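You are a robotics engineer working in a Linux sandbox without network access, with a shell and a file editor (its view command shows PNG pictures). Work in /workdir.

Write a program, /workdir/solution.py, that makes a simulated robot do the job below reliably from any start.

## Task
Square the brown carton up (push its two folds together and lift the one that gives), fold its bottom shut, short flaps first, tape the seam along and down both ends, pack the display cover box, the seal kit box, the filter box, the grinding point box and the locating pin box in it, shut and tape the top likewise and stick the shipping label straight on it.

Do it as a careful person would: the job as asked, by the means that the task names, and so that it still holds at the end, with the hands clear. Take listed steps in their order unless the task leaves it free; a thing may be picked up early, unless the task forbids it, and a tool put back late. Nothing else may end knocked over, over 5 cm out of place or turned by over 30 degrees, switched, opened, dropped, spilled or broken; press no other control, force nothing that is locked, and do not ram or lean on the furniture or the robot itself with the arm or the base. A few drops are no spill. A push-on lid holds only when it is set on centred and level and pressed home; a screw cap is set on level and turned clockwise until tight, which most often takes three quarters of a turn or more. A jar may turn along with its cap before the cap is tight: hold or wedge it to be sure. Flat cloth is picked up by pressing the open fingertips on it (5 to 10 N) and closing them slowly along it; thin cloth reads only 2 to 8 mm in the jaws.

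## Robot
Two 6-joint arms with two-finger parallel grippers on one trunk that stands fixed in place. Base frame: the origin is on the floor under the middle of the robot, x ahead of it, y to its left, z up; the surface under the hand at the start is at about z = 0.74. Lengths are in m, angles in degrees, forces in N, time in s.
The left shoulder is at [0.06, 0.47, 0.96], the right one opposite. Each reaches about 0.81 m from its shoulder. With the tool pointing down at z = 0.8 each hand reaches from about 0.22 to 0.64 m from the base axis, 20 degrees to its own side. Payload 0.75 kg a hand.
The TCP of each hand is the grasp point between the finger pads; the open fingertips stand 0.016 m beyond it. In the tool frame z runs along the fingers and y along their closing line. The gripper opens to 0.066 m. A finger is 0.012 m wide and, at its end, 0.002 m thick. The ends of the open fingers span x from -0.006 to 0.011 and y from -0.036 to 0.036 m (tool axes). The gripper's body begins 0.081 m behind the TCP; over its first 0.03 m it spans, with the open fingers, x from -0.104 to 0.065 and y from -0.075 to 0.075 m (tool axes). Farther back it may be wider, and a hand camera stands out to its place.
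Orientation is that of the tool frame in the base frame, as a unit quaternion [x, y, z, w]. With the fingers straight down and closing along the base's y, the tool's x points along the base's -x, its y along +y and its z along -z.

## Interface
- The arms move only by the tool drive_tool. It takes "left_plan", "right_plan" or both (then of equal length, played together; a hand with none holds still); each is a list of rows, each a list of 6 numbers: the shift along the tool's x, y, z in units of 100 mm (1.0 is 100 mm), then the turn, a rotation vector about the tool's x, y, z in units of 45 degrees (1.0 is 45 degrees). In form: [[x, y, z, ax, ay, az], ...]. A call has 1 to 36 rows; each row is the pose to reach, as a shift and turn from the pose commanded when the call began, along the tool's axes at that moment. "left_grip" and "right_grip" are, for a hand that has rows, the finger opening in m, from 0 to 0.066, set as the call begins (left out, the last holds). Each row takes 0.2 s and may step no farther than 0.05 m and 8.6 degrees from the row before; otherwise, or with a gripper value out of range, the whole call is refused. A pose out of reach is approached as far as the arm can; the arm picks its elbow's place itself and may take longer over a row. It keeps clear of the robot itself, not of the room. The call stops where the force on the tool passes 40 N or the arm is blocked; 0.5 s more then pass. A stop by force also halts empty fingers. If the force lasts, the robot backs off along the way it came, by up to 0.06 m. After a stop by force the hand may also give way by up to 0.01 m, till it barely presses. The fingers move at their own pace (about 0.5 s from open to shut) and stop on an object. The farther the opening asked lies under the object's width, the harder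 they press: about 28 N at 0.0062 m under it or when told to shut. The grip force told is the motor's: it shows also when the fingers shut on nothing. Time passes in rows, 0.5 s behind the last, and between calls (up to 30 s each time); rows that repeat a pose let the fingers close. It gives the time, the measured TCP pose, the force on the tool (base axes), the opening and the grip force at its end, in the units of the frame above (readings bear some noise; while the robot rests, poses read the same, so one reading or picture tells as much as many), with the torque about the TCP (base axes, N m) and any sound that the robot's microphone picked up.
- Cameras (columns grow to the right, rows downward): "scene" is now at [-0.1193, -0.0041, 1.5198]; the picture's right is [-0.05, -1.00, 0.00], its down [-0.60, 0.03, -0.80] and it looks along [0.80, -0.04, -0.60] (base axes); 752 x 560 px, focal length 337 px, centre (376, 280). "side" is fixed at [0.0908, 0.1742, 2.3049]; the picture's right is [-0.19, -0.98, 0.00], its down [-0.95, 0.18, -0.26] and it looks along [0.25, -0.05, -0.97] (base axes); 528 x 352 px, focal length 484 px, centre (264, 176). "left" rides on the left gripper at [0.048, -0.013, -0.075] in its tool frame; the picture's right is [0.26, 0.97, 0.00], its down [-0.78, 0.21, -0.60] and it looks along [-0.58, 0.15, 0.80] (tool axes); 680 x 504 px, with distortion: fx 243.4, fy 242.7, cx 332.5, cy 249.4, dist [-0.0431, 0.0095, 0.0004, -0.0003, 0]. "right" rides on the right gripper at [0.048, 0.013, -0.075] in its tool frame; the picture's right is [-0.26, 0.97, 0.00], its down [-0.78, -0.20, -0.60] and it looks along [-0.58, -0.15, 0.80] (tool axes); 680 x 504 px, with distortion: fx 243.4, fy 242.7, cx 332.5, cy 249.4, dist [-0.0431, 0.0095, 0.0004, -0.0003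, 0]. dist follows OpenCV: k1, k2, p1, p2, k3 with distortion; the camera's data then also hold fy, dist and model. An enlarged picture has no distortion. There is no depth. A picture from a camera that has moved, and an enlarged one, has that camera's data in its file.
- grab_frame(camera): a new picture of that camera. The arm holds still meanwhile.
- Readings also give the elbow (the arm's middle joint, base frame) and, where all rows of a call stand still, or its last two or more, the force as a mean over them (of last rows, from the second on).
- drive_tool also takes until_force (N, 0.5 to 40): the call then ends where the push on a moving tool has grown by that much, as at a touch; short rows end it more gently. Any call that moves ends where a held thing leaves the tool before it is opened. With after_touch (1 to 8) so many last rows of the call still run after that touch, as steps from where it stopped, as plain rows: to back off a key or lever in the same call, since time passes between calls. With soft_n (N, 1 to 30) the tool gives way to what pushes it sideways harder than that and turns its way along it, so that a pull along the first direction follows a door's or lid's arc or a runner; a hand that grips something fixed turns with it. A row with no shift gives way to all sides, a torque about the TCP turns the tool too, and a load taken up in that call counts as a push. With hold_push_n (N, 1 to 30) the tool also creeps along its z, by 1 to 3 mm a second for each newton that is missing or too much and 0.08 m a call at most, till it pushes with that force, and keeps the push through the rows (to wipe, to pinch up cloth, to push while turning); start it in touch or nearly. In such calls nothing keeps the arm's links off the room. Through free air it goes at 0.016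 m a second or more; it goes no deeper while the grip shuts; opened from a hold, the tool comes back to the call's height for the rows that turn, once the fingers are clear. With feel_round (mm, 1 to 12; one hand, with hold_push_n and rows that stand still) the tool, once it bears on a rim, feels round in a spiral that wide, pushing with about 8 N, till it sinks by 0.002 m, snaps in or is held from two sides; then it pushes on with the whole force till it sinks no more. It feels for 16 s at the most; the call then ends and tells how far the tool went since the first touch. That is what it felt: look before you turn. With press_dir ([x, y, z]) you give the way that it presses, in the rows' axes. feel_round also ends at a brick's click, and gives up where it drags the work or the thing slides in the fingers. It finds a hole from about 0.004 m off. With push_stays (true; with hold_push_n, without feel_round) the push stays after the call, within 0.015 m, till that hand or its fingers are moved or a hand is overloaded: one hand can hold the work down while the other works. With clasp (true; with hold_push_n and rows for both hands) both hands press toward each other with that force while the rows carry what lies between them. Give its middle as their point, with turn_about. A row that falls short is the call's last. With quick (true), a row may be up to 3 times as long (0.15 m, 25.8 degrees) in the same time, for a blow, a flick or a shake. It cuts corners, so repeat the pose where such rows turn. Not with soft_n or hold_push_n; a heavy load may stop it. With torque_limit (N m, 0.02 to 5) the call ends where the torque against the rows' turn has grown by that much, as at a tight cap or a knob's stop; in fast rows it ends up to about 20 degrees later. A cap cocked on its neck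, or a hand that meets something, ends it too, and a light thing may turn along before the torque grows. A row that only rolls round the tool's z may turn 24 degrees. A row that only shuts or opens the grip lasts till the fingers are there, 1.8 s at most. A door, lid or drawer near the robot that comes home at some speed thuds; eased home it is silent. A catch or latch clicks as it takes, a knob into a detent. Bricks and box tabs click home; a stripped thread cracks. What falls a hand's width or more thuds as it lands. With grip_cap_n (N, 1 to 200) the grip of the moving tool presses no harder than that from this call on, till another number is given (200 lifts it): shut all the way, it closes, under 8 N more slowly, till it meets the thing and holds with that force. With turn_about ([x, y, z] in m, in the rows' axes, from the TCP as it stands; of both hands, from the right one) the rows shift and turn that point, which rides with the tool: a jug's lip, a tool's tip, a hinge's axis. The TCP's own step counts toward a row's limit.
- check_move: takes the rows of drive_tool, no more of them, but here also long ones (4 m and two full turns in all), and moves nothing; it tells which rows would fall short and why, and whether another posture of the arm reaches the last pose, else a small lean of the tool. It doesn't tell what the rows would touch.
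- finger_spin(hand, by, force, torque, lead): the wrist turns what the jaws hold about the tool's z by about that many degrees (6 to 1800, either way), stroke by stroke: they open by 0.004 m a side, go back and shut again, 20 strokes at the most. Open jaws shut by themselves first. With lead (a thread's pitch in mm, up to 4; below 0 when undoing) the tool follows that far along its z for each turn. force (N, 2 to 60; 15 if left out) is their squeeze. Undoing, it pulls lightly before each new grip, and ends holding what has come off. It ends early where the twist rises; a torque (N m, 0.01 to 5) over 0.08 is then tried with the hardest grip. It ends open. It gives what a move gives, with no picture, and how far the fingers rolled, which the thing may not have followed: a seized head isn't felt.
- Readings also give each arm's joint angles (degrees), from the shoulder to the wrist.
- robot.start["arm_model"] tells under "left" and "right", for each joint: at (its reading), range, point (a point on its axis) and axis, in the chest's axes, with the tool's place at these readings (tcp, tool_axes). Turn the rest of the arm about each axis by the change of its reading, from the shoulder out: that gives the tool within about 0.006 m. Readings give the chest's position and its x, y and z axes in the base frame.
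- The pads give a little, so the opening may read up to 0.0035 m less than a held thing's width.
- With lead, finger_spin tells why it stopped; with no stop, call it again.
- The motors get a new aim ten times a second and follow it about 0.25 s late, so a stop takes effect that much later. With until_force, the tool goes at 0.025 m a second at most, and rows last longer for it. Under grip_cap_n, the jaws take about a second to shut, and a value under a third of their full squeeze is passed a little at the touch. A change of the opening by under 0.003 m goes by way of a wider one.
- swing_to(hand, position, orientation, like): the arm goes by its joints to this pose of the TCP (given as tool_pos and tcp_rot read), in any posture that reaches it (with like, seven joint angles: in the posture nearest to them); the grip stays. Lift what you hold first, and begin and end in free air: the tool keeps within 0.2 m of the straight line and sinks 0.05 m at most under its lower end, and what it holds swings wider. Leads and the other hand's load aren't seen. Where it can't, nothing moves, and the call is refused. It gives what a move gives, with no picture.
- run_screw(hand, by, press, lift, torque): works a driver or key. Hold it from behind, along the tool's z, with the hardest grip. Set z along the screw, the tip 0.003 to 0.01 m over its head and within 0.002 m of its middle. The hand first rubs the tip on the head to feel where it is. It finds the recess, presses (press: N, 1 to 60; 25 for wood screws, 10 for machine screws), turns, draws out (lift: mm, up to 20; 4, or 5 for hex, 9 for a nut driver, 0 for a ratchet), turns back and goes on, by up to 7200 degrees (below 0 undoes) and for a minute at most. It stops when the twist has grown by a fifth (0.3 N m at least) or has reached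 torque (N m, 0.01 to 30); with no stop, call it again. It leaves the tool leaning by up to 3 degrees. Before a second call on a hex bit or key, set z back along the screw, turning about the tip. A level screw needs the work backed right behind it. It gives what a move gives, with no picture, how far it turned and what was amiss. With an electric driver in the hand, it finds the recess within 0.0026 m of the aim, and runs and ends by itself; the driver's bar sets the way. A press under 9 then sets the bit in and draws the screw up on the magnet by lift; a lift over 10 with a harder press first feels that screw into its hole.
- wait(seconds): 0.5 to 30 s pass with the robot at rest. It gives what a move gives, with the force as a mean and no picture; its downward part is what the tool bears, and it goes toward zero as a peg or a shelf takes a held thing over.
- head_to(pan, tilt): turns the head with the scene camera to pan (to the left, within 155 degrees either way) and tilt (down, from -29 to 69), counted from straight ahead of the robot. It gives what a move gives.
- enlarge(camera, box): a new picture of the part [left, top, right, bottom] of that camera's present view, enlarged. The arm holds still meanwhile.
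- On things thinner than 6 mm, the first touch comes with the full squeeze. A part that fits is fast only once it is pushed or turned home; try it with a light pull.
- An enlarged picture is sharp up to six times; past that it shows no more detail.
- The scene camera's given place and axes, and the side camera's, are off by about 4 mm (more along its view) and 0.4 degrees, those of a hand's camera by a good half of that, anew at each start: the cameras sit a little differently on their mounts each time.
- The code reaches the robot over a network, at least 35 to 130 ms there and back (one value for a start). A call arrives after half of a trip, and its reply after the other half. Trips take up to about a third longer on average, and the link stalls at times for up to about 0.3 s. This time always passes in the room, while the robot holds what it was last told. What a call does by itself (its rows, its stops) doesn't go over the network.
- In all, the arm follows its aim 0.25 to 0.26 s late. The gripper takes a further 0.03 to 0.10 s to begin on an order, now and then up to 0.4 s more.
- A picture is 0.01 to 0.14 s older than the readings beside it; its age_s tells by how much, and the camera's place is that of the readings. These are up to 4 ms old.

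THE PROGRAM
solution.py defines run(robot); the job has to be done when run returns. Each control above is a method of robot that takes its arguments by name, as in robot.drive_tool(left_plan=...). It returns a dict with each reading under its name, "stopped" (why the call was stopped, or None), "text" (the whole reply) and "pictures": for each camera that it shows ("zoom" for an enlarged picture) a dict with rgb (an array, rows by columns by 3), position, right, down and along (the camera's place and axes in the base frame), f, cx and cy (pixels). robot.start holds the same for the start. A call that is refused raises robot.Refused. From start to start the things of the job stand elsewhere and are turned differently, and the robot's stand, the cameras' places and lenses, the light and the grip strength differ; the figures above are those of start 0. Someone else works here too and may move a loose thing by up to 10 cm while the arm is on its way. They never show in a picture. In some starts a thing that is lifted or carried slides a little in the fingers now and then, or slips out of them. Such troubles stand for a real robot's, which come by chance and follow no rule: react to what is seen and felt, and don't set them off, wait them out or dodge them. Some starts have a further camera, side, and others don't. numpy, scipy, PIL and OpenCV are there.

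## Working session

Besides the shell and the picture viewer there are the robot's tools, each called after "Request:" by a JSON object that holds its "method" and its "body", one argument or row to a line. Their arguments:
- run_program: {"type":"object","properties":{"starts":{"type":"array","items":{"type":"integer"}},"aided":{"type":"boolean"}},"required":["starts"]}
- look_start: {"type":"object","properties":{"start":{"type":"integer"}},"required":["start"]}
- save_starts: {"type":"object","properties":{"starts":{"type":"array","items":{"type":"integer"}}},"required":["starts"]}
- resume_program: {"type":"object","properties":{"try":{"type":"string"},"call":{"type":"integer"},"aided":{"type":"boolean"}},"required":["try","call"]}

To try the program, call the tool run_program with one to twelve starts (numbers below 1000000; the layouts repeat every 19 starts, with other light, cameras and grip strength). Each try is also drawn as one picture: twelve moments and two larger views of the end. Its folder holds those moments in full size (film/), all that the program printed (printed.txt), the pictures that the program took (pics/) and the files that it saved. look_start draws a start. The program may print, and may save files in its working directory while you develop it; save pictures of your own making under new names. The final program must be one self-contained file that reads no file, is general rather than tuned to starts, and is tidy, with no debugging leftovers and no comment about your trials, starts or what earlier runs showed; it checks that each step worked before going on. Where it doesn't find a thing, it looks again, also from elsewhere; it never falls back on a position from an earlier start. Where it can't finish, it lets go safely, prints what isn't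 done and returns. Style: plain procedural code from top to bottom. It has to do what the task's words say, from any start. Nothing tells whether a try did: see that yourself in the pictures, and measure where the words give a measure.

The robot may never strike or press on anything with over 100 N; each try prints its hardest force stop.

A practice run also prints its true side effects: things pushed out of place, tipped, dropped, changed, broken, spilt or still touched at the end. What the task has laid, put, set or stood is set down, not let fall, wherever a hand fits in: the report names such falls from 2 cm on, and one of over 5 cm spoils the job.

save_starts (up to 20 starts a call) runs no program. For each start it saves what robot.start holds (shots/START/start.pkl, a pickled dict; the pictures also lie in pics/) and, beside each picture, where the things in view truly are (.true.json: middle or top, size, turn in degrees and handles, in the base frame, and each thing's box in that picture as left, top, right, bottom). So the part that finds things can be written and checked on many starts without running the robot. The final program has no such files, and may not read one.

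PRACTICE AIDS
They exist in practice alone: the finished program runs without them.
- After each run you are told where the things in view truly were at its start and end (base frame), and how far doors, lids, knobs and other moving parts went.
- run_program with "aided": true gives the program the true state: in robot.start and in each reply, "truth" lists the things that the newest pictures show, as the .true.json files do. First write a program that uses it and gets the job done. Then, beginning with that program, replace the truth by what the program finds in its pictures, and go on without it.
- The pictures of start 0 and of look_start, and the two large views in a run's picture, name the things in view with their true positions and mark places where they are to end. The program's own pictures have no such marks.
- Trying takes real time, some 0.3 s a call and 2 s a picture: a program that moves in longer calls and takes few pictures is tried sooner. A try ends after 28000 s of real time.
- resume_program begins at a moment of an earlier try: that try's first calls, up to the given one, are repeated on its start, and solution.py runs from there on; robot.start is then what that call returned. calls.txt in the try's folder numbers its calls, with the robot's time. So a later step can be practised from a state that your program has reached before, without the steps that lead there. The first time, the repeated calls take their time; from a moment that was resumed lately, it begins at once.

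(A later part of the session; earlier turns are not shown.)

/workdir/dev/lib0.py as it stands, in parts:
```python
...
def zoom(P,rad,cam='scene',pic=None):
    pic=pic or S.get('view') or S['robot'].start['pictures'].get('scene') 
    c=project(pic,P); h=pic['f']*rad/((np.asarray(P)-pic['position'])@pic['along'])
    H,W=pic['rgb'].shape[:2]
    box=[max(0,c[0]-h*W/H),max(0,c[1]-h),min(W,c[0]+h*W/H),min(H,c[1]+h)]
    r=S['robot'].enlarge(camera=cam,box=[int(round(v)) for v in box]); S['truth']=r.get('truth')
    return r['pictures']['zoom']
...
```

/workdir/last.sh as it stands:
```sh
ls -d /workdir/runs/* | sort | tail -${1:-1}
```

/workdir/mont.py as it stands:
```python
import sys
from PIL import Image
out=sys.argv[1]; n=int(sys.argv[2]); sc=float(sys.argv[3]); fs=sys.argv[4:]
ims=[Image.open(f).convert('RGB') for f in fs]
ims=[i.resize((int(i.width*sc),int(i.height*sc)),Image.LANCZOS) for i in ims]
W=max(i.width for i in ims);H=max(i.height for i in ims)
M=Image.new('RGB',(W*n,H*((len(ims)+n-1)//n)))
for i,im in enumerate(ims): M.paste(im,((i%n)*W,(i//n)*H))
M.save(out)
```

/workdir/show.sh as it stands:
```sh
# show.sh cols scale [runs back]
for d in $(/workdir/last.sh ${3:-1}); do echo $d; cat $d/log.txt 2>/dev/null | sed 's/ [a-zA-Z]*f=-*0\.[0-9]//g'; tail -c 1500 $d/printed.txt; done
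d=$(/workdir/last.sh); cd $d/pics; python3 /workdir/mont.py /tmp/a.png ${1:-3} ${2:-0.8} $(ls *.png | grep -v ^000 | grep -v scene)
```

```bash
mkdir -p /workdir/src && cd /workdir && cat > src/a_core.py <<'E'
"""Square a flat carton, tape its bottom, pack five boxes, tape its top and label it."""
import cv2
import numpy as np
from scipy import ndimage, optimize
from scipy.spatial.transform import Rotation

X, Y, Z = np.eye(3)
NO_PUSH = np.zeros(3)
HANDS = ("left", "right")
SIDE = {"left": 1.0, "right": -1.0}
TABLE = 0.74
TIP = 0.016                      # fingertips beyond the TCP

state = {}


class Trouble(Exception):
    """A step did not work and the job cannot go on."""


# ---------------------------------------------------------------- geometry

def vec(*values):
    return np.array(values, float)


def unit(v):
    return np.asarray(v, float) / np.linalg.norm(v)


def sin(degrees):
    return np.sin(np.radians(degrees))


def cos(degrees):
    return np.cos(np.radians(degrees))


def heading(v):
    return np.degrees(np.arctan2(v[1], v[0]))


def level(degrees):
    return vec(cos(degrees), sin(degrees), 0)


def wrap(degrees, period=360):
    return (degrees + period / 2) % period - period / 2


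def rot(axis, degrees):
    return Rotation.from_rotvec(unit(axis) * np.radians(degrees)).as_matrix()


def angle_between(a, b):
    return np.degrees(Rotation.from_matrix(a.T @ b).magnitude())


def frame(z, y):
    """Tool axes with the fingers along z, closing as nearly along y as can be."""
    z = unit(z)
    y = unit(y - z * (y @ z))
    return np.column_stack([np.cross(y, z), y, z])


def aim(azimuth, pitch, roll=0.0):
    """Tool axes with the fingers toward an azimuth, pitched below the horizontal."""
    return rot(Z, azimuth) @ rot(Y, pitch) @ rot(X, roll) @ rot(Y, 90)


def pose(position, axes, push=NO_PUSH):
    """A TCP pose, with the force that the hand is to exert there."""
    return np.asarray(position, float), axes, np.asarray(push, float)


def tip_at(point, axes, push=NO_PUSH):
    return pose(point - TIP * axes[:, 2], axes, push)


def shifted(start, shift, push=NO_PUSH):
    return pose(start[0] + shift, start[1], push)


def turned(start, centre, turn, shift=0.0):
    return pose(centre + shift + turn @ (start[0] - centre), turn @ start[1], turn @ start[2])


def blend(a, b, k):
    turn = Rotation.from_matrix(a[1].T @ b[1]).as_rotvec()
    return a[0] + k * (b[0] - a[0]), a[1] @ Rotation.from_rotvec(k * turn).as_matrix(), a[2] + k * (b[2] - a[2])


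# ---------------------------------------------------------------- the arms

SHOULDER = vec(0.06, -0.47, 0.96)
UPPER_ARM, FOREARM, WRIST_TO_TCP = vec(0.0595, 0, 0.3), 0.3, 0.1997
JOINT_LOW, JOINT_HIGH = vec(-175, -104, 2, -175, -105, -175), vec(175, 70, 178, 175, 126, 175)
STIFFNESS = vec(78, 260, 210, 70, 130, 25)          # N m / rad
SAG, SAG_PER_LEVER = vec(0, -0.3, 0.6, 0, 0, 0), vec(0, -2.65, 0, -2.6, -1.8, 0)
FRICTION, FRICTION_PER_LEVER = vec(0.26, 0, 0.42, 0.19, 0.16, 0.3), vec(0, 1.5, 0, 0, 0, 0)
FLANGE = rot(Y, 90)


def mirror(hand):
    return np.diag([1.0, -SIDE[hand], 1.0])


def forward(hand, q):
    """TCP position and axes for six joint angles, and each joint's place and axis."""
    m = mirror(hand)
    place, axes, joints = SHOULDER, np.eye(3), []
    links = (0 * X, UPPER_ARM, FOREARM * X, 0 * X, 0 * X, WRIST_TO_TCP * X)
    for axis, angle, link in zip((Z, Y, Y, X, Y, X), q - vec(0, 0, 90, 0, 0, 0), links):
        joints.append((m @ place, -SIDE[hand] * m @ axes @ axis))
        axes = axes @ rot(axis, angle)
        place = place + axes @ link
    return m @ place, m @ axes @ FLANGE @ m, joints


def wrist_reach(hand, target):
    return np.linalg.norm(target[0] - WRIST_TO_TCP * target[1][:, 2] - mirror(hand) @ SHOULDER)


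def inverse(hand, target, like=None):
    """Joint angles for a pose; of the two wrist postures the one nearer to like."""
    m = mirror(hand)
    axes = m @ target[1] @ m
    wrist = m @ target[0] - WRIST_TO_TCP * axes[:, 2] - SHOULDER
    upper = np.linalg.norm(UPPER_ARM)
    span = np.clip(np.linalg.norm(wrist), 0.05, upper + FOREARM - 1e-4)
    rise = np.arctan2(wrist[2], np.hypot(wrist[0], wrist[1]))
    upper_rise = np.degrees(rise + np.arccos((upper ** 2 + span ** 2 - FOREARM ** 2) / (2 * upper * span)))
    fore_rise = np.degrees(rise - np.arccos((FOREARM ** 2 + span ** 2 - upper ** 2) / (2 * FOREARM * span)))
    shoulder = np.degrees(np.arctan2(UPPER_ARM[2], UPPER_ARM[0])) - upper_rise
    w = (rot(Z, heading(wrist)) @ rot(Y, -fore_rise)).T @ axes @ FLANGE.T
    roll, bend, twist = np.degrees([np.arctan2(w[1, 0], -w[2, 0]), np.arccos(np.clip(w[0, 0], -1, 1)),
                                    np.arctan2(w[0, 1], w[0, 2])])
    if like is not None and abs(wrap(roll - like[3])) > 90:
        roll, bend, twist = wrap(roll + 180), -bend, wrap(twist + 180)
    return vec(heading(wrist), shoulder, 90 - fore_rise - shoulder, roll, bend, twist)


def torques(joints, point, force):
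    return np.array([np.cross(point - place, force) @ axis for place, axis in joints])


def joint_angles(hand):
    return np.delete(state["readings"][hand + "_joint angles"], 2)


def measured(hand):
    readings = state["readings"]
    return pose(readings[hand + "_tool_pos"], Rotation.from_quat(readings[hand + "_tcp_rot"]).as_matrix())


def fingertip(hand):
    position, axes, _ = measured(hand)
    return position + TIP * axes[:, 2]


def wanted(hand):
    return state[hand]["want"]


def opening(hand):
    return state["readings"][hand + "_grip_width"]


def felt(hand):
    return np.array(state["readings"][hand + "_force"])


def call(name, **arguments):
    reply = getattr(state["robot"], name)(**arguments)
    state["readings"].update({key: value for key, value in reply.items() if key != "pictures"})
    return reply


def wait(seconds):
    call("wait", seconds=seconds)


def forget_command(hand):
    """Take the pose that the hand is in as the commanded one."""
    here = measured(hand)
    state[hand].update(want=here, command=here, goal=joint_angles(hand), way=np.zeros(6), trim=np.zeros(6))


def begin(robot):
    state.update(robot=robot, readings={key: value for key, value in robot.start.items() if key != "pictures"})
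    for hand in HANDS:
        state[hand] = {"load": None, "contact": TIP * Z}
        forget_command(hand)


def command_for(hand, arm, target):
    """The pose to command so that the soft joints come to rest at target; updates arm."""
    q = inverse(hand, target, arm["goal"])
    position, axes, joints = forward(hand, q)
    lever = torques(joints, position, Z)
    goal = q + np.degrees(torques(joints, position + axes @ arm["contact"], target[2]) / STIFFNESS)
    arm["way"] = np.clip(arm["way"] + wrap(goal - arm["goal"]) / 0.15, -1, 1)
    arm["trim"] = arm["trim"] * np.exp(-np.linalg.norm(target[0] - arm["want"][0]) / 0.25)
    q = goal + arm["trim"] - SAG - SAG_PER_LEVER * lever + arm["way"] * (FRICTION + FRICTION_PER_LEVER * abs(lever))
    if arm["load"]:
        weight, centre = arm["load"]
        q = q + np.degrees(torques(joints, position + axes @ centre, weight * Z) / STIFFNESS)
    arm.update(want=target, goal=goal, command=pose(*forward(hand, q)[:2]))


def subdivide(paths, step, turn):
    """Cut paths of equal length into rows that are played together."""
    rows = []
    for i in range(1, len(next(iter(paths.values())))):
        parts = max(max(np.linalg.norm(path[i][0] - path[i - 1][0]) / step,
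                        angle_between(path[i][1], path[i - 1][1]) / turn,
                        np.linalg.norm(path[i][2] - path[i - 1][2]) / 6, 1) for path in paths.values())
        for k in np.linspace(0, 1, int(np.ceil(parts - 1e-6)) + 1)[1:]:
            rows.append({hand: blend(path[i - 1], path[i], k) for hand, path in paths.items()})
    return rows


def move(left=None, right=None, step=0.035, turn=7.0, **options):
    """Lead one or both hands through a pose or a list of poses. Returns why it stopped, or None."""
    paths = {hand: [wanted(hand)] + (path if isinstance(path, list) else [path])
             for hand, path in zip(HANDS, (left, right)) if path is not None}
    length = max(map(len, paths.values()))
    paths = {hand: path + path[-1:] * (length - len(path)) for hand, path in paths.items()}
    arms, rows = {hand: state[hand] for hand in paths}, []
    for targets in subdivide(paths, step, turn):
        before, arms = arms, {hand: dict(arm) for hand, arm in arms.items()}
        for hand in arms:
            command_for(hand, arms[hand], targets[hand])
        commands = subdivide({hand: [before[hand]["command"], arms[hand]["command"]] for hand in arms}, 0.049, 8.5)
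        rows += [{hand: dict(arms[hand], command=command[hand]) for hand in arms} for command in commands]
    while rows:
        batch, rows = rows[:36], rows[36:]
        plans = {}
        for hand in paths:
            position, axes, _ = state[hand]["command"]
            plans[hand + "_plan"] = [
                np.r_[axes.T @ (row[hand]["command"][0] - position) / 0.1,
                      Rotation.from_matrix(axes.T @ row[hand]["command"][1]).as_rotvec(degrees=True) / 45].tolist()
                for row in batch]
        stopped = call("drive_tool", **plans, **options)["stopped"]
        if stopped:
            for hand in paths:
                forget_command(hand)
            return stopped
        state.update(batch[-1])
    return None


def move_both(poses, **options):
    """Like move, for a list of {hand: pose}."""
    return move(**{hand: [each[hand] for each in poses] for hand in poses[0]}, **options)


def settle(*hands, tolerance=0.002):
    """Take out what is left between the wanted and the measured pose of free hands."""
    off = [hand for hand in hands if np.linalg.norm(measured(hand)[0] - wanted(hand)[0]) > tolerance]
    for hand in off:
        arm = state[hand]
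        error = wrap(arm["goal"] - inverse(hand, measured(hand), arm["goal"]))
        arm.update(trim=arm["trim"] + error, way=np.clip(arm["way"] + error / 0.15, -1, 1))
    if off:
        move(**{hand: wanted(hand) for hand in off})


def shift(hand, by, **options):
    return move(**{hand: shifted(wanted(hand), by)}, **options)


def grip(hand, width, **options):
    return move(**{hand: wanted(hand), hand + "_grip": width}, **options)


def swing(hand, target):
    """Go to a pose by the joints; this also makes the commanded pose known exactly."""
    q = inverse(hand, target)
    arm = dict(state[hand], goal=joint_angles(hand), trim=np.zeros(6))
    arm.update(way=np.sign(q - arm["goal"]), goal=q)
    command_for(hand, arm, target)
    stopped = call("swing_to", hand=hand, position=arm["command"][0].tolist(),
                   orientation=Rotation.from_matrix(arm["command"][1]).as_quat().tolist(),
                   like=np.insert(q, 2, 0).tolist())["stopped"]
    state[hand] = arm
    if stopped:
        forget_command(hand)
    return stopped
E
cat > src/dbg.py <<'E'

# ================================================================ DEV
import builtins, pickle, base64, json
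np.set_printoptions(precision=4, suppress=True, linewidth=200)
A=vec
def print(*a):
    with open('log.txt','a') as f: builtins.print(*a,file=f)
RESUME=None
DEV={'n':0,'truth':None}
def _dump():
    st={k:v for k,v in state.items() if k not in('robot',)}
    st['readings']={k:v for k,v in state['readings'].items() if k not in('truth','text','arm_model')}
    st={k:v for k,v in st.items() if not k.startswith('pic')}
    with open('states.txt','a') as f: f.write('RESUME=(%d,%r)\n'%(DEV['n'],base64.b64encode(pickle.dumps(st)).decode()))
_call=call
def call(name,**kw):
    _dump(); r=_call(name,**kw); DEV['n']+=1
    if r.get('truth') is not None and r.get('pictures'): DEV['truth']=r['truth']
    if r.get('stopped'): print('STOP',DEV['n'],name,r['stopped'])
    h=[l for l in r['text'].split('\n') if l.startswith('heard')]
    if h: print('  ',DEV['n'],h[0])
    return r
_begin=begin
def begin(robot):
    _begin(robot); DEV['truth']=robot.start.get('truth')
    if RESUME:
        DEV['n']=RESUME[0]; st=pickle.loads(base64.b64decode(RESUME[1]))
        if 'cmd' in st:
            state['readings']={**st['last'],**state['readings']}
            for h in HANDS: state[h]['command']=pose(*st['cmd'][h])
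            state['view']=st.get('view')
        else: state.update(st)
def mark(name): _dump(); print('MARK',name,DEV['n'],'t',state['readings']['time'])
def thing(n):
    for t in DEV['truth'] or []:
        if t['name']==n: return t
def dproject(pic,P):
    d=np.asarray(P,float)-pic['position']
    return np.stack([pic['cx']+pic['f']*(d@pic['right'])/(d@pic['along']),pic['cy']+pic['f']*(d@pic['down'])/(d@pic['along'])],-1)
def dzoom(P,rad):
    pic=state['view']; c=dproject(pic,P); h=pic['f']*rad/((np.asarray(P)-pic['position'])@pic['along'])
    H,W=560,752
    box=[max(0,c[0]-h*W/H),max(0,c[1]-h),min(W,c[0]+h*W/H),min(H,c[1]+h)]
    return call('enlarge',camera='scene',box=[int(round(v)) for v in box])['pictures']['zoom']
def cart(tag=''):
    o={}
    for t in DEV['truth'] or []:
        n=t['name']
        if n=='brown carton': o['C']=(t['centre'],t['yaw'],t['tilt'])
        elif n.startswith('brown carton') and 'now' in t: o[''.join(w[0] for w in n.split()[2:]).replace('f','F',1) if n.split()[2]=='front' else ''.join(w[0] for w in n.split()[2:])]=t['now']
    print(tag,' '.join('%s=%s'%kv for kv in sorted(o.items())))
def rep(tag='',hands=HANDS):
    for h in ([hands] if isinstance(hands,str) else hands):
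        p,R,_=measured(h); c,C,_=wanted(h)
        print(tag,h[0],'tip',fingertip(h).round(3),'err',((p-c)*1000).round(),'rot',np.degrees(Rotation.from_matrix(R@C.T).as_rotvec()).round(1),'F',felt(h).round(),'w',opening(h),'q',joint_angles(h).round(0))
def see(t='',C=(0.42,0.0,0.9),r=0.2): rep(t); dzoom(A(*C),r); cart()
def tbox():
    t=thing('brown carton inside'); return A(*t['top'][:2],0.0),-level(t['yaw'])
ROLLER=A(0.232,-0.037,0)
def gun_true(tag=''):
    g=thing('red tape gun'); p,R,_=measured('right')
    if g is None: print(tag,'no gun'); return
    if 'handles' not in g: print(tag,g); return
    h=A(*g['handles'][0]); d=A(*g['centre'])-h; v=R[:,1]
    for i in range(3):
        u=unit(d-0.017*v); v=unit(v-u*(u@v))
    G=np.column_stack([u,v,np.cross(u,v)])
    print(tag,'roller',(h+G@ROLLER).round(3),'u',u.round(2),'yaw',g['yaw'],'tilt',g['tilt'],'gam',np.degrees(np.arctan2(-R[:,2]@G[:,2],R[:,2]@u)).round(1),'g',(G.T@(p-h)).round(3),'pry',np.degrees(np.arcsin(u@R[:,1])).round(1),'w',opening('right'))
    return h,G
E
cat > mk.sh <<'E'
# mk.sh [run call]
cd /workdir
if [ -n "$1" ]; then grep -m1 "^RESUME=($2," /workdir/runs/$1*/states.txt > /tmp/res.txt || echo NO STATE; else : > /tmp/res.txt; fi
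cat src/[a-z]_*.py src/dbg.py /tmp/res.txt dev/e.py > solution.py; python3 -m py_compile solution.py
E
python3 - <<'E'
exec(open('/workdir/src/a_core.py').read())
import time
g={}; exec(open('/workdir/dev/lib0.py').read().split('import builtins')[0],g); exec(open('/workdir/dev/kin.py').read(),g)
for h in HANDS:
    q=vec(30,20,80,40,50,60); p,R,J=forward(h,q); p2,R2,_,_=g['fk'](h,np.insert(q,2,0))
    print(abs(p-p2).max(),abs(R-R2).max(),inverse(h,(p,R)), abs(torques(J,p,vec(1,2,3))-g['jac'](h,np.insert(q,2,0))[:3].T@vec(1,2,3)).max())
print(abs(aim(20,30,40)-g['aim'](20,30,40)).max())
t=time.time()
for i in range(100): forward('left',q)
print(time.time()-t)
E
```

```text
2.220446049250313e-16 2.220446049250313e-16 [30. 20. 80. 40. 50. 60.] 5.644313335773088e-06
2.220446049250313e-16 2.220446049250313e-16 [30. 20. 80. 40. 50. 60.] 1.0998272476303583e-05Traceback (most recent call last):
  File "<stdin>", line 7, in <module>
KeyError: 'aim'
```

```bash
cd /workdir && cat >> src/dbg.py <<'E'
def gunframe(t,al):
    u=-(cos(al)*t+sin(al)*Z); w=np.cross(Z,t); return np.column_stack([u,np.cross(w,u),w])
def gun_set(r,G):
    state['gun']=(r,G); state['right'].update(contact=r,load=(4.5,r+G@(A(0.12,0.005,0)-ROLLER)))
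def gun_cal(tag='cal'):
    h,G=gun_true(tag); p,R,_=measured('right'); gun_set(R.T@(h+G@ROLLER-p),R.T@G)
def gun_tool(Pr,t,al,push=NO_PUSH):
    r,G=state['gun']; R=gunframe(t,al)@G.T; return pose(Pr-R@r,R,push)
def tcarton():
    f=thing('brown carton'); l=level(f['yaw']); i=thing('brown carton inside'); w=np.cross(Z,l)
    c=A(*f['centre']); w=w*np.sign(w@(A(*i['top'])-c)); th=[t['now'] for t in DEV['truth'] if t['name']=='brown carton back wall']
    b=thing('brown carton back wall')
    c=(c+A(*b['centre']))/2 if b else c+0.077*w
    return c*[1,1,0],(l if l[0]<0 else -l)
def glook(tag,C,t,P=(0.45,-0.05,0.98),r=0.19):
    dzoom(A(*P),r); o=gun_true(tag); w=np.cross(Z,t)
    if o: d=o[0]+o[1]@ROLLER-C; print('   s %.3f lat %.3f z %.3f'%(d@t,d@w,d[2]),'al %.0f'%np.degrees(np.arctan2(-o[1][2,0],-o[1][:,0]@t)),'F',felt('right'),'err',((measured('right')[0]-wanted('right')[0])*1000).round())
E
cat > dev/e.py <<'E'
def run(robot):
    begin(robot)
    u=level(10); v=np.cross(Z,u); Hh=A(0.4,-0.309,0.769)
    R=frame(-Z,v); P=Hh+u*0.045+A(0,0,-0.005)
    swing('right',pose(P+Z*0.09,R)); rep('sw','right')
    move(right=pose(P,R),right_grip=0.05); rep('at','right'); settle('right'); rep('at','right')
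    grip('right',0)
    G0=np.column_stack([rot(Y,-55)@Z,Y,rot(Y,-55)@-X]); gun_set(G0@(ROLLER-A(0.036,0,-0.005)),G0)
    N=P+u*0.197
    move(right=[pose(N+rot(v,a)@(P-N)*(1+a/1500),R) for a in range(0,36,5)]+[pose(P+0.22*Z,R),pose(P+0.27*Z,rot(Z,-100)@aim(0,90))],step=0.025); rep('up','right')
    see('',(0.45,-0.15,0.95),0.3); C,t=tcarton(); C=C+0.919*Z; state['C']=(C,t); gun_cal()
    at=lambda s,z,al,F=NO_PUSH:gun_tool(C+s*t+z*Z,t,al,F)
    T=at(-0.15,-0.05,90)
    move(right=[shifted(T,-0.13*Y),T],step=0.025); glook('pre',C,t); gun_cal()
    move(right=T and at(-0.145,-0.05,90)); settle('right'); glook('pre',C,t); mark('pre')
    move(right=[at(-0.126,-0.05,90),at(-0.122,-0.05,90,6*t)],step=0.01); glook('touch',C,t); mark('touch')
    move(right=at(-0.122,-0.005,90,6*t),step=0.008); glook('up',C,t)
    move(right=[at(-0.113-0.011*cos(a),0.011*sin(a),90-a/4.5,6*(cos(a)*t-sin(a)*Z)) for a in (0,22,45,68,90)]+[at(-0.09,0.012,70,-7*Z)],step=0.008); glook('over',C,t)
    move(right=at(-0.02,0.012,70,-7*Z),step=0.012); glook('mid',C,t); cart(); mark('mid')
    w=np.cross(Z,t); RL=aim(heading(w),35); PL=C-0.058*w-0.02*t
    state['left']['want']=measured('left')
    move(left=[shifted(measured('left'),0.05*Z),tip_at(PL+0.04*Z,RL),tip_at(PL,RL),tip_at(PL,RL,-14*Z)],step=0.02); glook('aside',C,t); cart(); rep('','left'); mark('aside')
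    move(right=[at(0.05,0.012,55,-7*Z),at(0.105,0.012,38,-7*Z)],step=0.012); glook('end',C,t,(0.33,-0.03,0.95))
    move(right=[at(0.113+0.011*sin(a),0.011*cos(a),38,-6*(sin(a)*t+cos(a)*Z)) for a in (0,22,45,68,90)]+[at(0.122,-0.05,38,-6*t)],step=0.008); glook('down',C,t,(0.33,-0.03,0.95)); cart(); mark('down')
    for al in (50,60,70):
        move(right=at(0.122,-0.05,al,-6*t),step=0.01); glook('cut',C,t,(0.33,-0.03,0.95))
    move(right=at(0.17,-0.05,70),step=0.01); move(right=shifted(wanted('right'),0.1*Z-0.15*Y)); glook('off',C,t,(0.33,-0.03,0.9)); cart()
E
./mk.sh 030 90
```

```text
(no output)
```

Request:
{"method": "resume_program", "body": {
  "try": "030_start2",
  "call": 90,
  "aided": true
}}

```text
start 2: the program ran to its end; ended at 157 s after 33 calls; force stops 0; side effects: pk carton back bottom is still touched; pk gun is still touched; picture: runs/035_start2/film.png
truly, at the start (base frame, m): brown carton middle [0.465, 0.125, 0.742], turned -90.0 degrees; display cover box middle [0.344, 0.31, 0.752], turned -98.0 degrees; brown carton inside top [0.42, 0.125, 0.818], turned -90.0 degrees; seal kit box middle [0.67, 0.221, 0.752], turned -18.0 degrees; filter box middle [0.489, 0.428, 0.758], turned -147.0 degrees; grinding point box middle [0.357, 0.568, 0.751], turned 152.0 degrees; locating pin box middle [0.484, -0.443, 0.754], turned -180.0 degrees; shipping label middle [0.6, 0.37, 0.815], turned -90.0 degrees; brown carton back bottom flap middle [0.376, -0.025, 0.751], turned to 0.0 degrees (shut 90.0, open 0.0); brown carton back wall middle [0.465, -0.025, 0.751], turned to 178.0 degrees (shut 90.0, open 0.0); brown carton front bottom flap middle [0.376, 0.125, 0.742], turned to 0.0 degrees (shut 90.0, open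 0.0); brown carton left bottom flap middle [0.38, 0.16, 0.748], turned to 0.0 degrees (shut 90.0, open 0.0); brown carton left wall middle [0.465, 0.16, 0.748], turned to 2.0 degrees (shut 90.0, open 0.0); brown carton back top flap middle [0.554, -0.025, 0.751], turned to 0.0 degrees (shut 90.0, open 0.0); label feeder middle [0.626, 0.37, 0.777], turned -90.0 degrees; brown carton front top flap middle [0.554, 0.125, 0.742], turned to 0.0 degrees (shut 90.0, open 0.0)
truly, at the end (base frame, m): brown carton middle [0.38, -0.112, 0.866], turned -15.0 degrees; display cover box middle [0.344, 0.31, 0.752], turned -98.0 degrees; brown carton inside top [0.4, -0.038, 0.911], turned -15.0 degrees; seal kit box middle [0.67, 0.221, 0.752], turned -18.0 degrees; filter box middle [0.489, 0.428, 0.758], turned -147.0 degrees; grinding point box middle [0.357, 0.568, 0.751], turned 152.0 degrees; locating pin box middle [0.484, -0.443, 0.754], turned -180.0 degrees; shipping label middle [0.6, 0.37, 0.815], turned -90.0 degrees; brown carton back bottom flap middle [0.406, 0.001, 0.917], turned to 90.1 degrees (shut 90.0, open 0.0); brown carton back wall middle [0.415, 0.038, 0.866], turned to 88.6 degrees (shut 90.0, open 0.0); red tape gun middle [0.386, -0.187, 1.176], turned 53.0 degrees; brown carton right bottom flap middle [0.469, -0.057, 0.913], turned to 90.4 degrees (shut 90.0, open 0.0); brown carton front bottom flap middle [0.39, -0.075, 0.917], turned to 90.0 degrees (shut 90.0, open 0.0); brown carton left bottom flap middle [0.327, -0.018, 0.913], turned to 89.8 degrees (shut 90.0, open 0.0); brown carton right wall middle [0.506, -0.065, 0.866], turned to 91.4 degrees (shut 90.0, open 0.0); brown carton back top flap middle [0.415, 0.038, 0.778], turned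 to -0.6 degrees (shut 90.0, open 0.0)
truly, parts that move: brown carton back bottom flap turns from 90 (shut) to 0 (open) degrees: 0 at the start, -1 to 90.1 on the way, 90.1 at the end; brown carton back wall turns from 90 (shut) to 0 (open) degrees: 178 at the start, 88.5 to 178 on the way, 88.6 at the end; brown carton front bottom flap turns from 90 (shut) to 0 (open) degrees: 0 at the start, -1.9 to 90.3 on the way, 90 at the end; brown carton left bottom flap turns from 90 (shut) to 0 (open) degrees: 0 at the start, 0 to 90.1 on the way, 89.8 at the end; brown carton left wall turns from 90 (shut) to 0 (open) degrees: 2 at the start, 2 to 91.5 on the way, 91.4 at the end; brown carton back top flap turns from 90 (shut) to 0 (open) degrees: 0 at the start, -0.7 to 0 on the way, -0.6 at the end; brown carton front top flap turns from 90 (shut) to 0 (open) degrees: 0 at the start, -0.5 to 1.5 on the way, -0.4 at the end; brown carton right bottom flap turns from 90 (shut) to 0 (open) degrees: 90.6 at the start, 90.4 to 90.6 on the way, 90.4 at the end
```

```bash
cd /workdir && ./show.sh 4 0.6
```

```text
/workdir/runs/035_start2
sw r tip [ 0.445 -0.301  0.838] err [ 0. -0. -0.] rot [ 0.1  0.1 -0. ] F [-6. -2.  1.] w 0.0 q [ 24.  22. 101.   0.  57.  14.]
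at r tip [ 0.444 -0.302  0.748] err [-0. -1. -0.] rot [-0.2  0.2  0.3] F [1. 0. 2.] w 0.0497 q [ 24.  33. 103.  -0.  44.  14.]
at r tip [ 0.444 -0.302  0.748] err [-0. -1. -0.] rot [-0.2  0.2  0.3] F [1. 0. 2.] w 0.0497 q [ 24.  33. 103.  -0.  44.  14.]
up r tip [ 0.444 -0.301  1.017] err [ 0.  0. -1.] rot [-0.1  0.2  0.1] F [ 0. -1. -6.] w 0.0216 q [ 24.  12.  79.   0.  89. 124.]
 l tip [ 0.328 -0.013  0.923] err [-0. -0.  0.] rot [0. 0. 0.] F [ 0.  3. 12.] w 0.0655 q [ 63.  19.  98. -12.  27.  17.]
 r tip [ 0.444 -0.301  1.017] err [ 0.  0. -1.] rot [-0.1  0.2  0.1] F [ 0. -1. -6.] w 0.0216 q [ 24.  12.  79.   0.  89. 124.]
 C=([0.38, -0.112, 0.866], -15.0, 90) Fbf=90.3 bbf=88.3 bw=88.6 lbf=90.1 lw=91.4 rbf=90.4
cal roller [ 0.398 -0.459  0.927] u [-0.05 -0.82 -0.56] yaw -94.0 tilt 34 gam 55.5 g [ 0.04  -0.001 -0.005] pry 5.3 w 0.0216
pre roller [ 0.534 -0.065  0.861] u [-0.    0.01 -1.  ] yaw 106.0 tilt 90 gam 55.0 g [ 0.032  0.005 -0.001] pry 5.1 w 0.0216
   s -0.139 lat -0.009 z -0.058 al 90 F [-12.3  -5.   -7.3] err [-2.  3. -0.]
cal roller [ 0.534 -0.065  0.861] u [-0.    0.01 -1.  ] yaw 106.0 tilt 90 gam 55.0 g [ 0.032  0.005 -0.001] pry 5.1 w 0.0216
pre roller [ 0.54  -0.077  0.87 ] u [ 0.01 -0.01 -1.  ] yaw -64.0 tilt 89 gam 54.9 g [ 0.033  0.005 -0.001] pry 5.3 w 0.0216
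   s -0.148 lat 0.002 z -0.049 al 90 F [ 3.5  1.5 -7. ] err [ 1. -2. -0.]
MARK pre 100 t 131.2
   101 heard: rip
touch roller [ 0.515 -0.065  0.869] u [ 0.02  0.01 -1.  ] yaw -18.0 tilt 90 gam 54.6 g [ 0.031  0.006 -0.001] pry 6.6 w 0.0218
   s -0.121 lat -0.004 z -0.050 al 89 F [12.   1.5 -4.8] err [-3.  3.  1.]
MARK touch 102 t 132.4
   103 heard: rip
up roller [ 0.516 -0.063  0.914] u [ 0.03  0.   -1.  ] yaw -12.0 tilt 90 gam 54.4 g [ 0.032  0.005 -0.001] pry 7.9 w 0.0221
   s -0.121 lat -0.006 z -0.005 al 89 F [-8.1 -7.2 -9. ] err [-5.  5.  1.]
over roller [ 0.495 -0.058  0.933] u [ 0.38 -0.06 -0.92] yaw -11.0 tilt 90 gam 51.9 g [ 0.038  0.008 -0.   ] pry 7.4 w 0.0218
   s -0.099 lat -0.006 z 0.014 al 67 F [5.7 4.  0. ] err [ 3. -4. -5.]
   107 heard: rip
mid roller [ 0.421 -0.035  0.932] u [ 0.37 -0.05 -0.93] yaw -10.0 tilt 91 gam 51.7 g [ 0.038  0.006 -0.001] pry 7.5 w 0.0218
   s -0.023 lat -0.009 z 0.013 al 68 F [5.4 5.2 1.1] err [-1.  0. -6.]
 C=([0.38, -0.113, 0.866], -15.0, 90) Fbf=90.3 bbf=90.1 bw=88.6 lbf=90.1 lw=91.4 rbf=90.4
MARK mid 108 t 140.1
aside roller [ 0.421 -0.036  0.932] u [ 0.37 -0.05 -0.93] yaw -10.0 tilt 91 gam 51.6 g [ 0.038  0.006 -0.002] pry 7.4 w 0.0218
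   s -0.023 lat -0.008 z 0.013 al 68 F [5.5 4.8 0.3] err [-2. -0. -6.]
 C=([0.38, -0.112, 0.866], -15.0, 90) Fbf=90.3 bbf=90.1 bw=88.6 lbf=90.0 rbf=90.4 rw=91.4
 l tip [0.434 0.012 0.924] err [ 2. -1.  5.] rot [-0.8  0.6  0.6] F [ 0.  0. 20.] w 0.0655 q [ 34.  38.  75.  62.  62. -99.]
MARK aside 110 t 144.1
   111 heard: snap
end roller [ 0.354 -0.017  0.931] u [ 0.56 -0.1  -0.82] yaw -11.0 tilt 90 gam 51.1 g [ 0.044  0.004 -0.001] pry 7.7 w 0.0216
   s 0.047 lat -0.008 z 0.012 al 55 F [ 4.3  8.1 -2.2] err [112. -31.  22.]
down roller [ 0.363 -0.021  0.94 ] u [ 0.59 -0.11 -0.8 ] yaw -12.0 tilt 90 gam 50.6 g [ 0.044  0.004 -0.   ] pry 7.8 w 0.0216
   s 0.038 lat -0.007 z 0.021 al 53 F [-1.7 -3.6 -6.3] err [130. -37.  88.]
 C=([0.38, -0.112, 0.866], -15.0, 90) Fbf=90.1 bbf=90.1 bw=88.6 lbf=89.8 rbf=90.4 rw=91.4
MARK down 114 t 148.6
cut roller [ 0.374 -0.022  0.956] u [ 0.43 -0.05 -0.9 ] yaw -8.0 tilt 92 gam 51.4 g [ 0.04   0.005 -0.002] pry 7.4 w 0.0216
   s 0.027 lat -0.009 z 0.037 al 65 F [-4.4 -5.4 -7.8] err [142. -42.  97.]
cut roller [ 0.376 -0.024  0.951] u [ 0.27 -0.01 -0.96] yaw -3.0 tilt 93 gam 52.2 g [ 0.037  0.005 -0.002] pry 7.0 w 0.0216
   s 0.024 lat -0.008 z 0.032 al 75 F [-5.5 -4.7 -7.3] err [145. -43.  86.]
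cut roller [ 0.382 -0.022  0.948] u [ 0.13  0.05 -0.99] yaw 17.0 tilt 93 gam 52.3 g [ 0.034  0.006 -0.003] pry 7.3 w 0.0216
   s 0.019 lat -0.010 z 0.029 al 84 F [-5.2 -4.7 -7.1] err [146. -44.  77.]
off roller [ 0.336 -0.168  1.037] u [ 0.02  0.04 -1.  ] yaw 53.0 tilt 92 gam 53.6 g [ 0.033  0.002 -0.004] pry 5.9 w 0.0216
   s 0.025 lat 0.142 z 0.118 al 90 F [ 1.3  1.6 -6.7] err [166. -47.  65.]
 C=([0.38, -0.112, 0.866], -15.0, 90) Fbf=90.0 bbf=90.1 bw=88.6 lbf=89.8 rbf=90.4 rw=91.4
```

View /tmp/a.png

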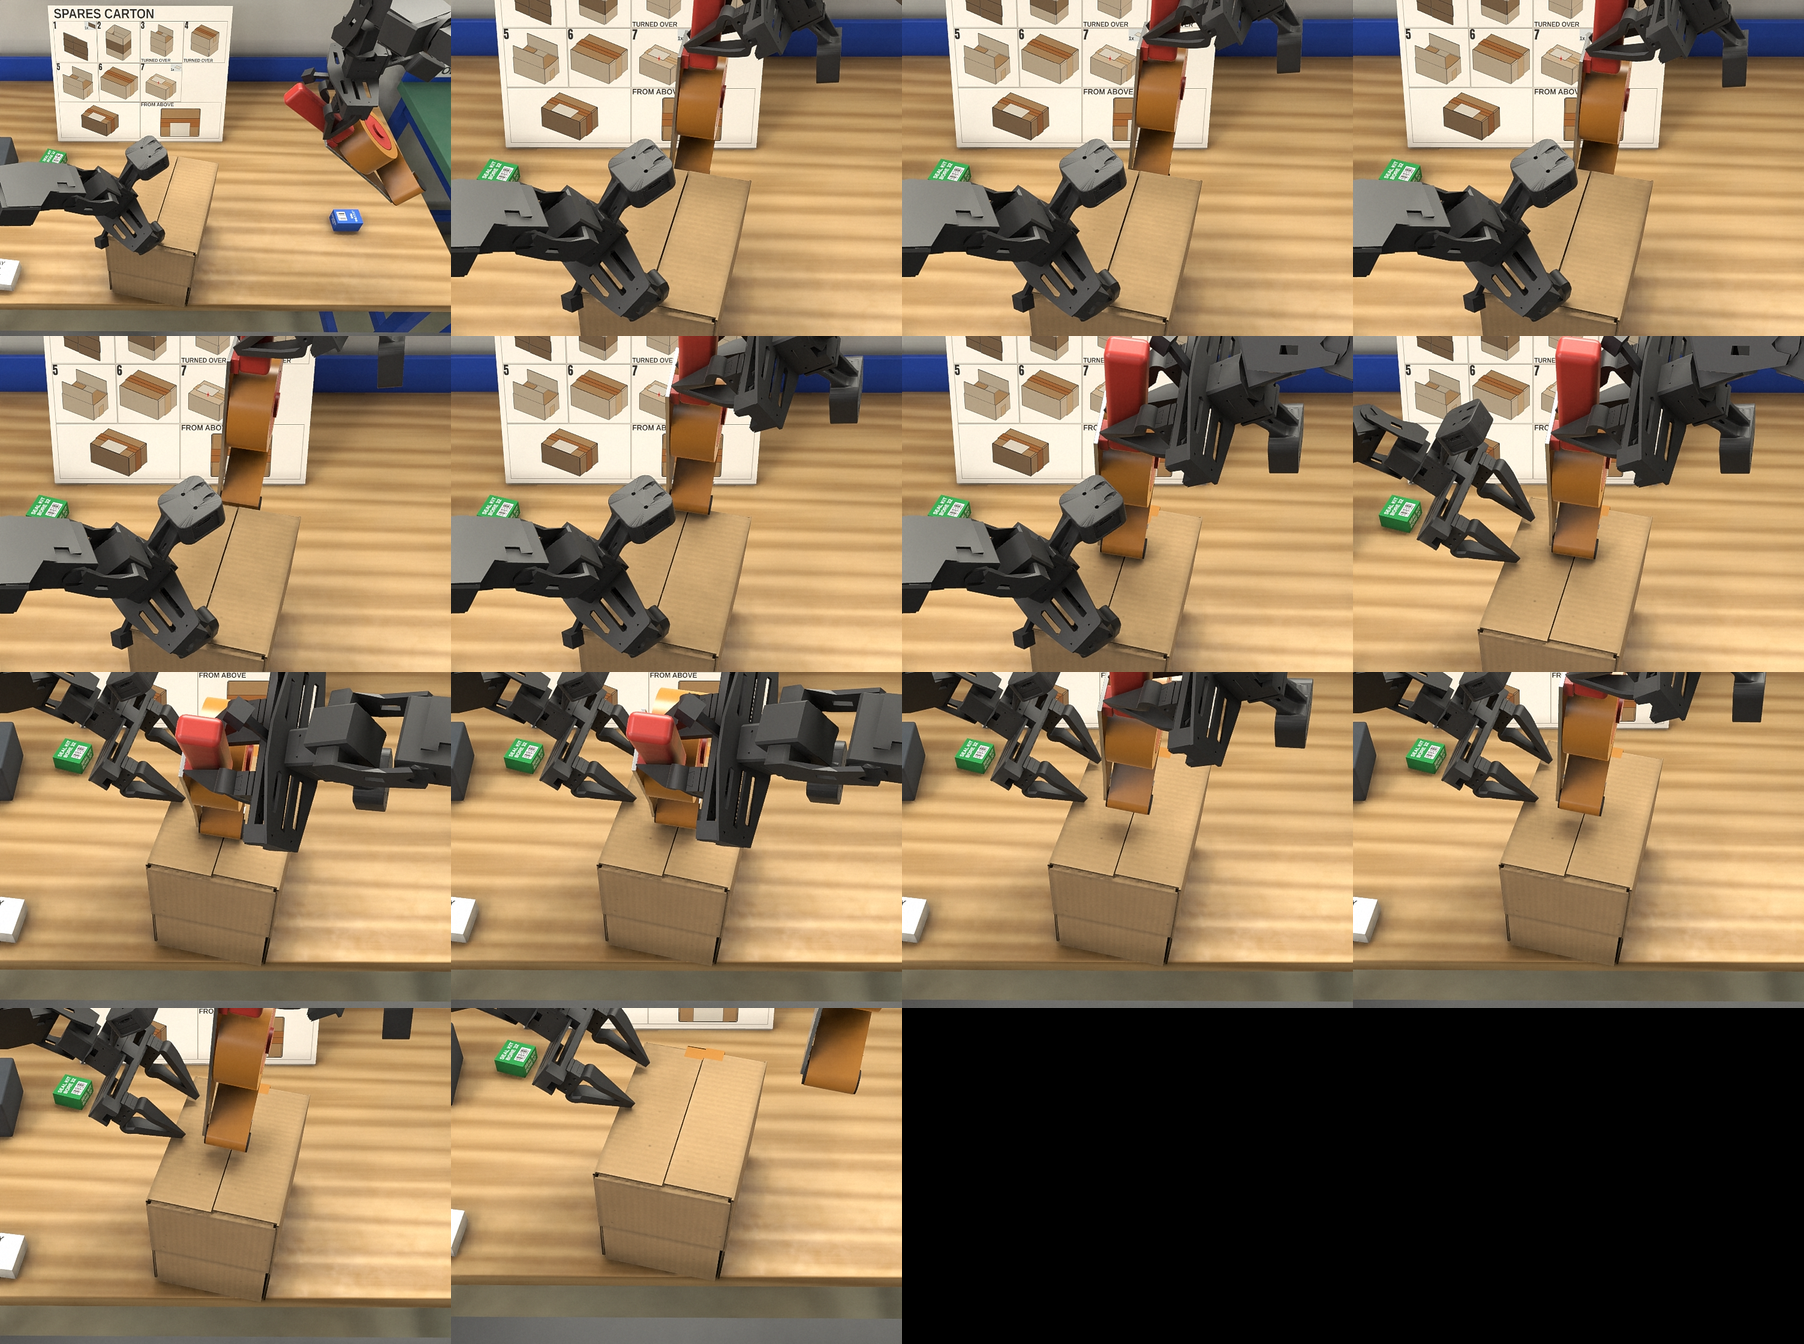

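```bash
cd /workdir/runs/035_start2; python3 - <<'E'
import cv2,glob,pickle,base64,numpy as np
np.set_printoptions(precision=3,suppress=True)
for l in open('states.txt'):
    n,s=eval(l[7:]); st=pickle.loads(base64.b64decode(s))
    if n in(108,110,112,114,116,118,122): print(n,st['readings']['right_joint angles'],st['right']['goal'].round(),st['readings']['right_tool_pos'],st['readings'].get('stopped'))
print([k for k in st['readings'] if 'left' not in k])
fs=sorted(glob.glob('pics/*zoom.png')); print(len(fs))
c=lambda i,x,y:cv2.resize(cv2.imread(fs[i])[y:y+220,x:x+220],None,fx=2.4,fy=2.4,interpolation=cv2.INTER_CUBIC)
cv2.imwrite('/tmp/a.png',cv2.vconcat([cv2.hconcat([c(5,270,200),c(6,270,230),c(7,270,230)]),cv2.hconcat([c(8,260,0),c(11,290,60),c(13,310,0)])]))
E
tail -25 calls.txt | cut -c1-150 | head -16; cat printed.txt
```

```text
108 [48.1, 5.1, 0.0, 87.2, 23.8, 35.9, 132.9] [ 48.   6.  88.  24.  36. 133.] [0.3879, -0.0342, 1.128] None
108 [48.1, 5.1, 0.0, 87.2, 23.8, 35.9, 132.9] [ 48.   6.  88.  24.  36. 133.] [0.3879, -0.0342, 1.128] None
110 [48.1, 5.0, 0.0, 87.3, 23.7, 35.8, 133.0] [ 48.   6.  88.  24.  36. 133.] [0.3876, -0.0346, 1.1279] None
110 [48.1, 5.0, 0.0, 87.3, 23.7, 35.8, 133.0] [ 48.   6.  88.  24.  36. 133.] [0.3876, -0.0346, 1.1279] None
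112 [68.4, -1.8, 0.0, 100.6, -23.5, 25.7, 175.2] [  92.    3.  106.  -73.   42. -140.] [0.2806, -0.0065, 1.1093] None
114 [68.7, -1.9, 0.0, 100.0, -26.2, 27.0, 175.8] [  93.    8.  111.  -87.   43. -126.] [0.2829, -0.0082, 1.114] None
114 [68.7, -1.9, 0.0, 100.0, -26.2, 27.0, 175.8] [  93.    8.  111.  -87.   43. -126.] [0.2829, -0.0082, 1.114] None
116 [57.6, -0.8, 0.0, 91.8, 7.2, 32.1, 150.1] [  84.    2.  110.  -73.   31. -136.] [0.3289, -0.0217, 1.1467] None
118 [49.2, 2.8, 0.0, 86.4, 26.6, 39.4, 137.6] [  76.   -0.  108.  -50.   23. -154.] [0.3632, -0.0318, 1.1499] None
122 [24.2, -7.8, 0.0, 81.7, 45.2, 72.3, 131.3] [ 68. -30. 114.  -4.  40. 167.] [0.3716, -0.1818, 1.2365] None
['stopped', 'time', 'right_tool_pos', 'right_tcp_rot', 'right_force', 'right_ft_torque', 'right_grip_width', 'right_finger_force', 'right_joint angles', 'right_elbow', 'chest position', 'chest axes', 'head pan, tilt', 'right_mean force', "right joints allow a turn about the tool's z of", 'stopped in row 4 (right hand)', 'stopped in row 3 (right hand)', '1.95 times; it has an f, cx and cy of its own', '2.97 times; it has an f, cx and cy of its own', 'heard', 'right hand out of reach, approached as far as the arm can', '2.80 times; it has an f, cx and cy of its own']
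14
99 131.2 s drive_tool
100 131.3 s enlarge
101 132.4 s drive_tool
102 132.5 s enlarge
103 134.3 s drive_tool
104 134.4 s enlarge
105 138.3 s drive_tool
106 138.3 s enlarge
107 140.1 s drive_tool
108 140.1 s enlarge
109 144.1 s drive_tool
110 144.2 s enlarge
111 147.0 s drive_tool
112 147.0 s enlarge
113 148.6 s drive_tool
114 148.6 s enlarge
```

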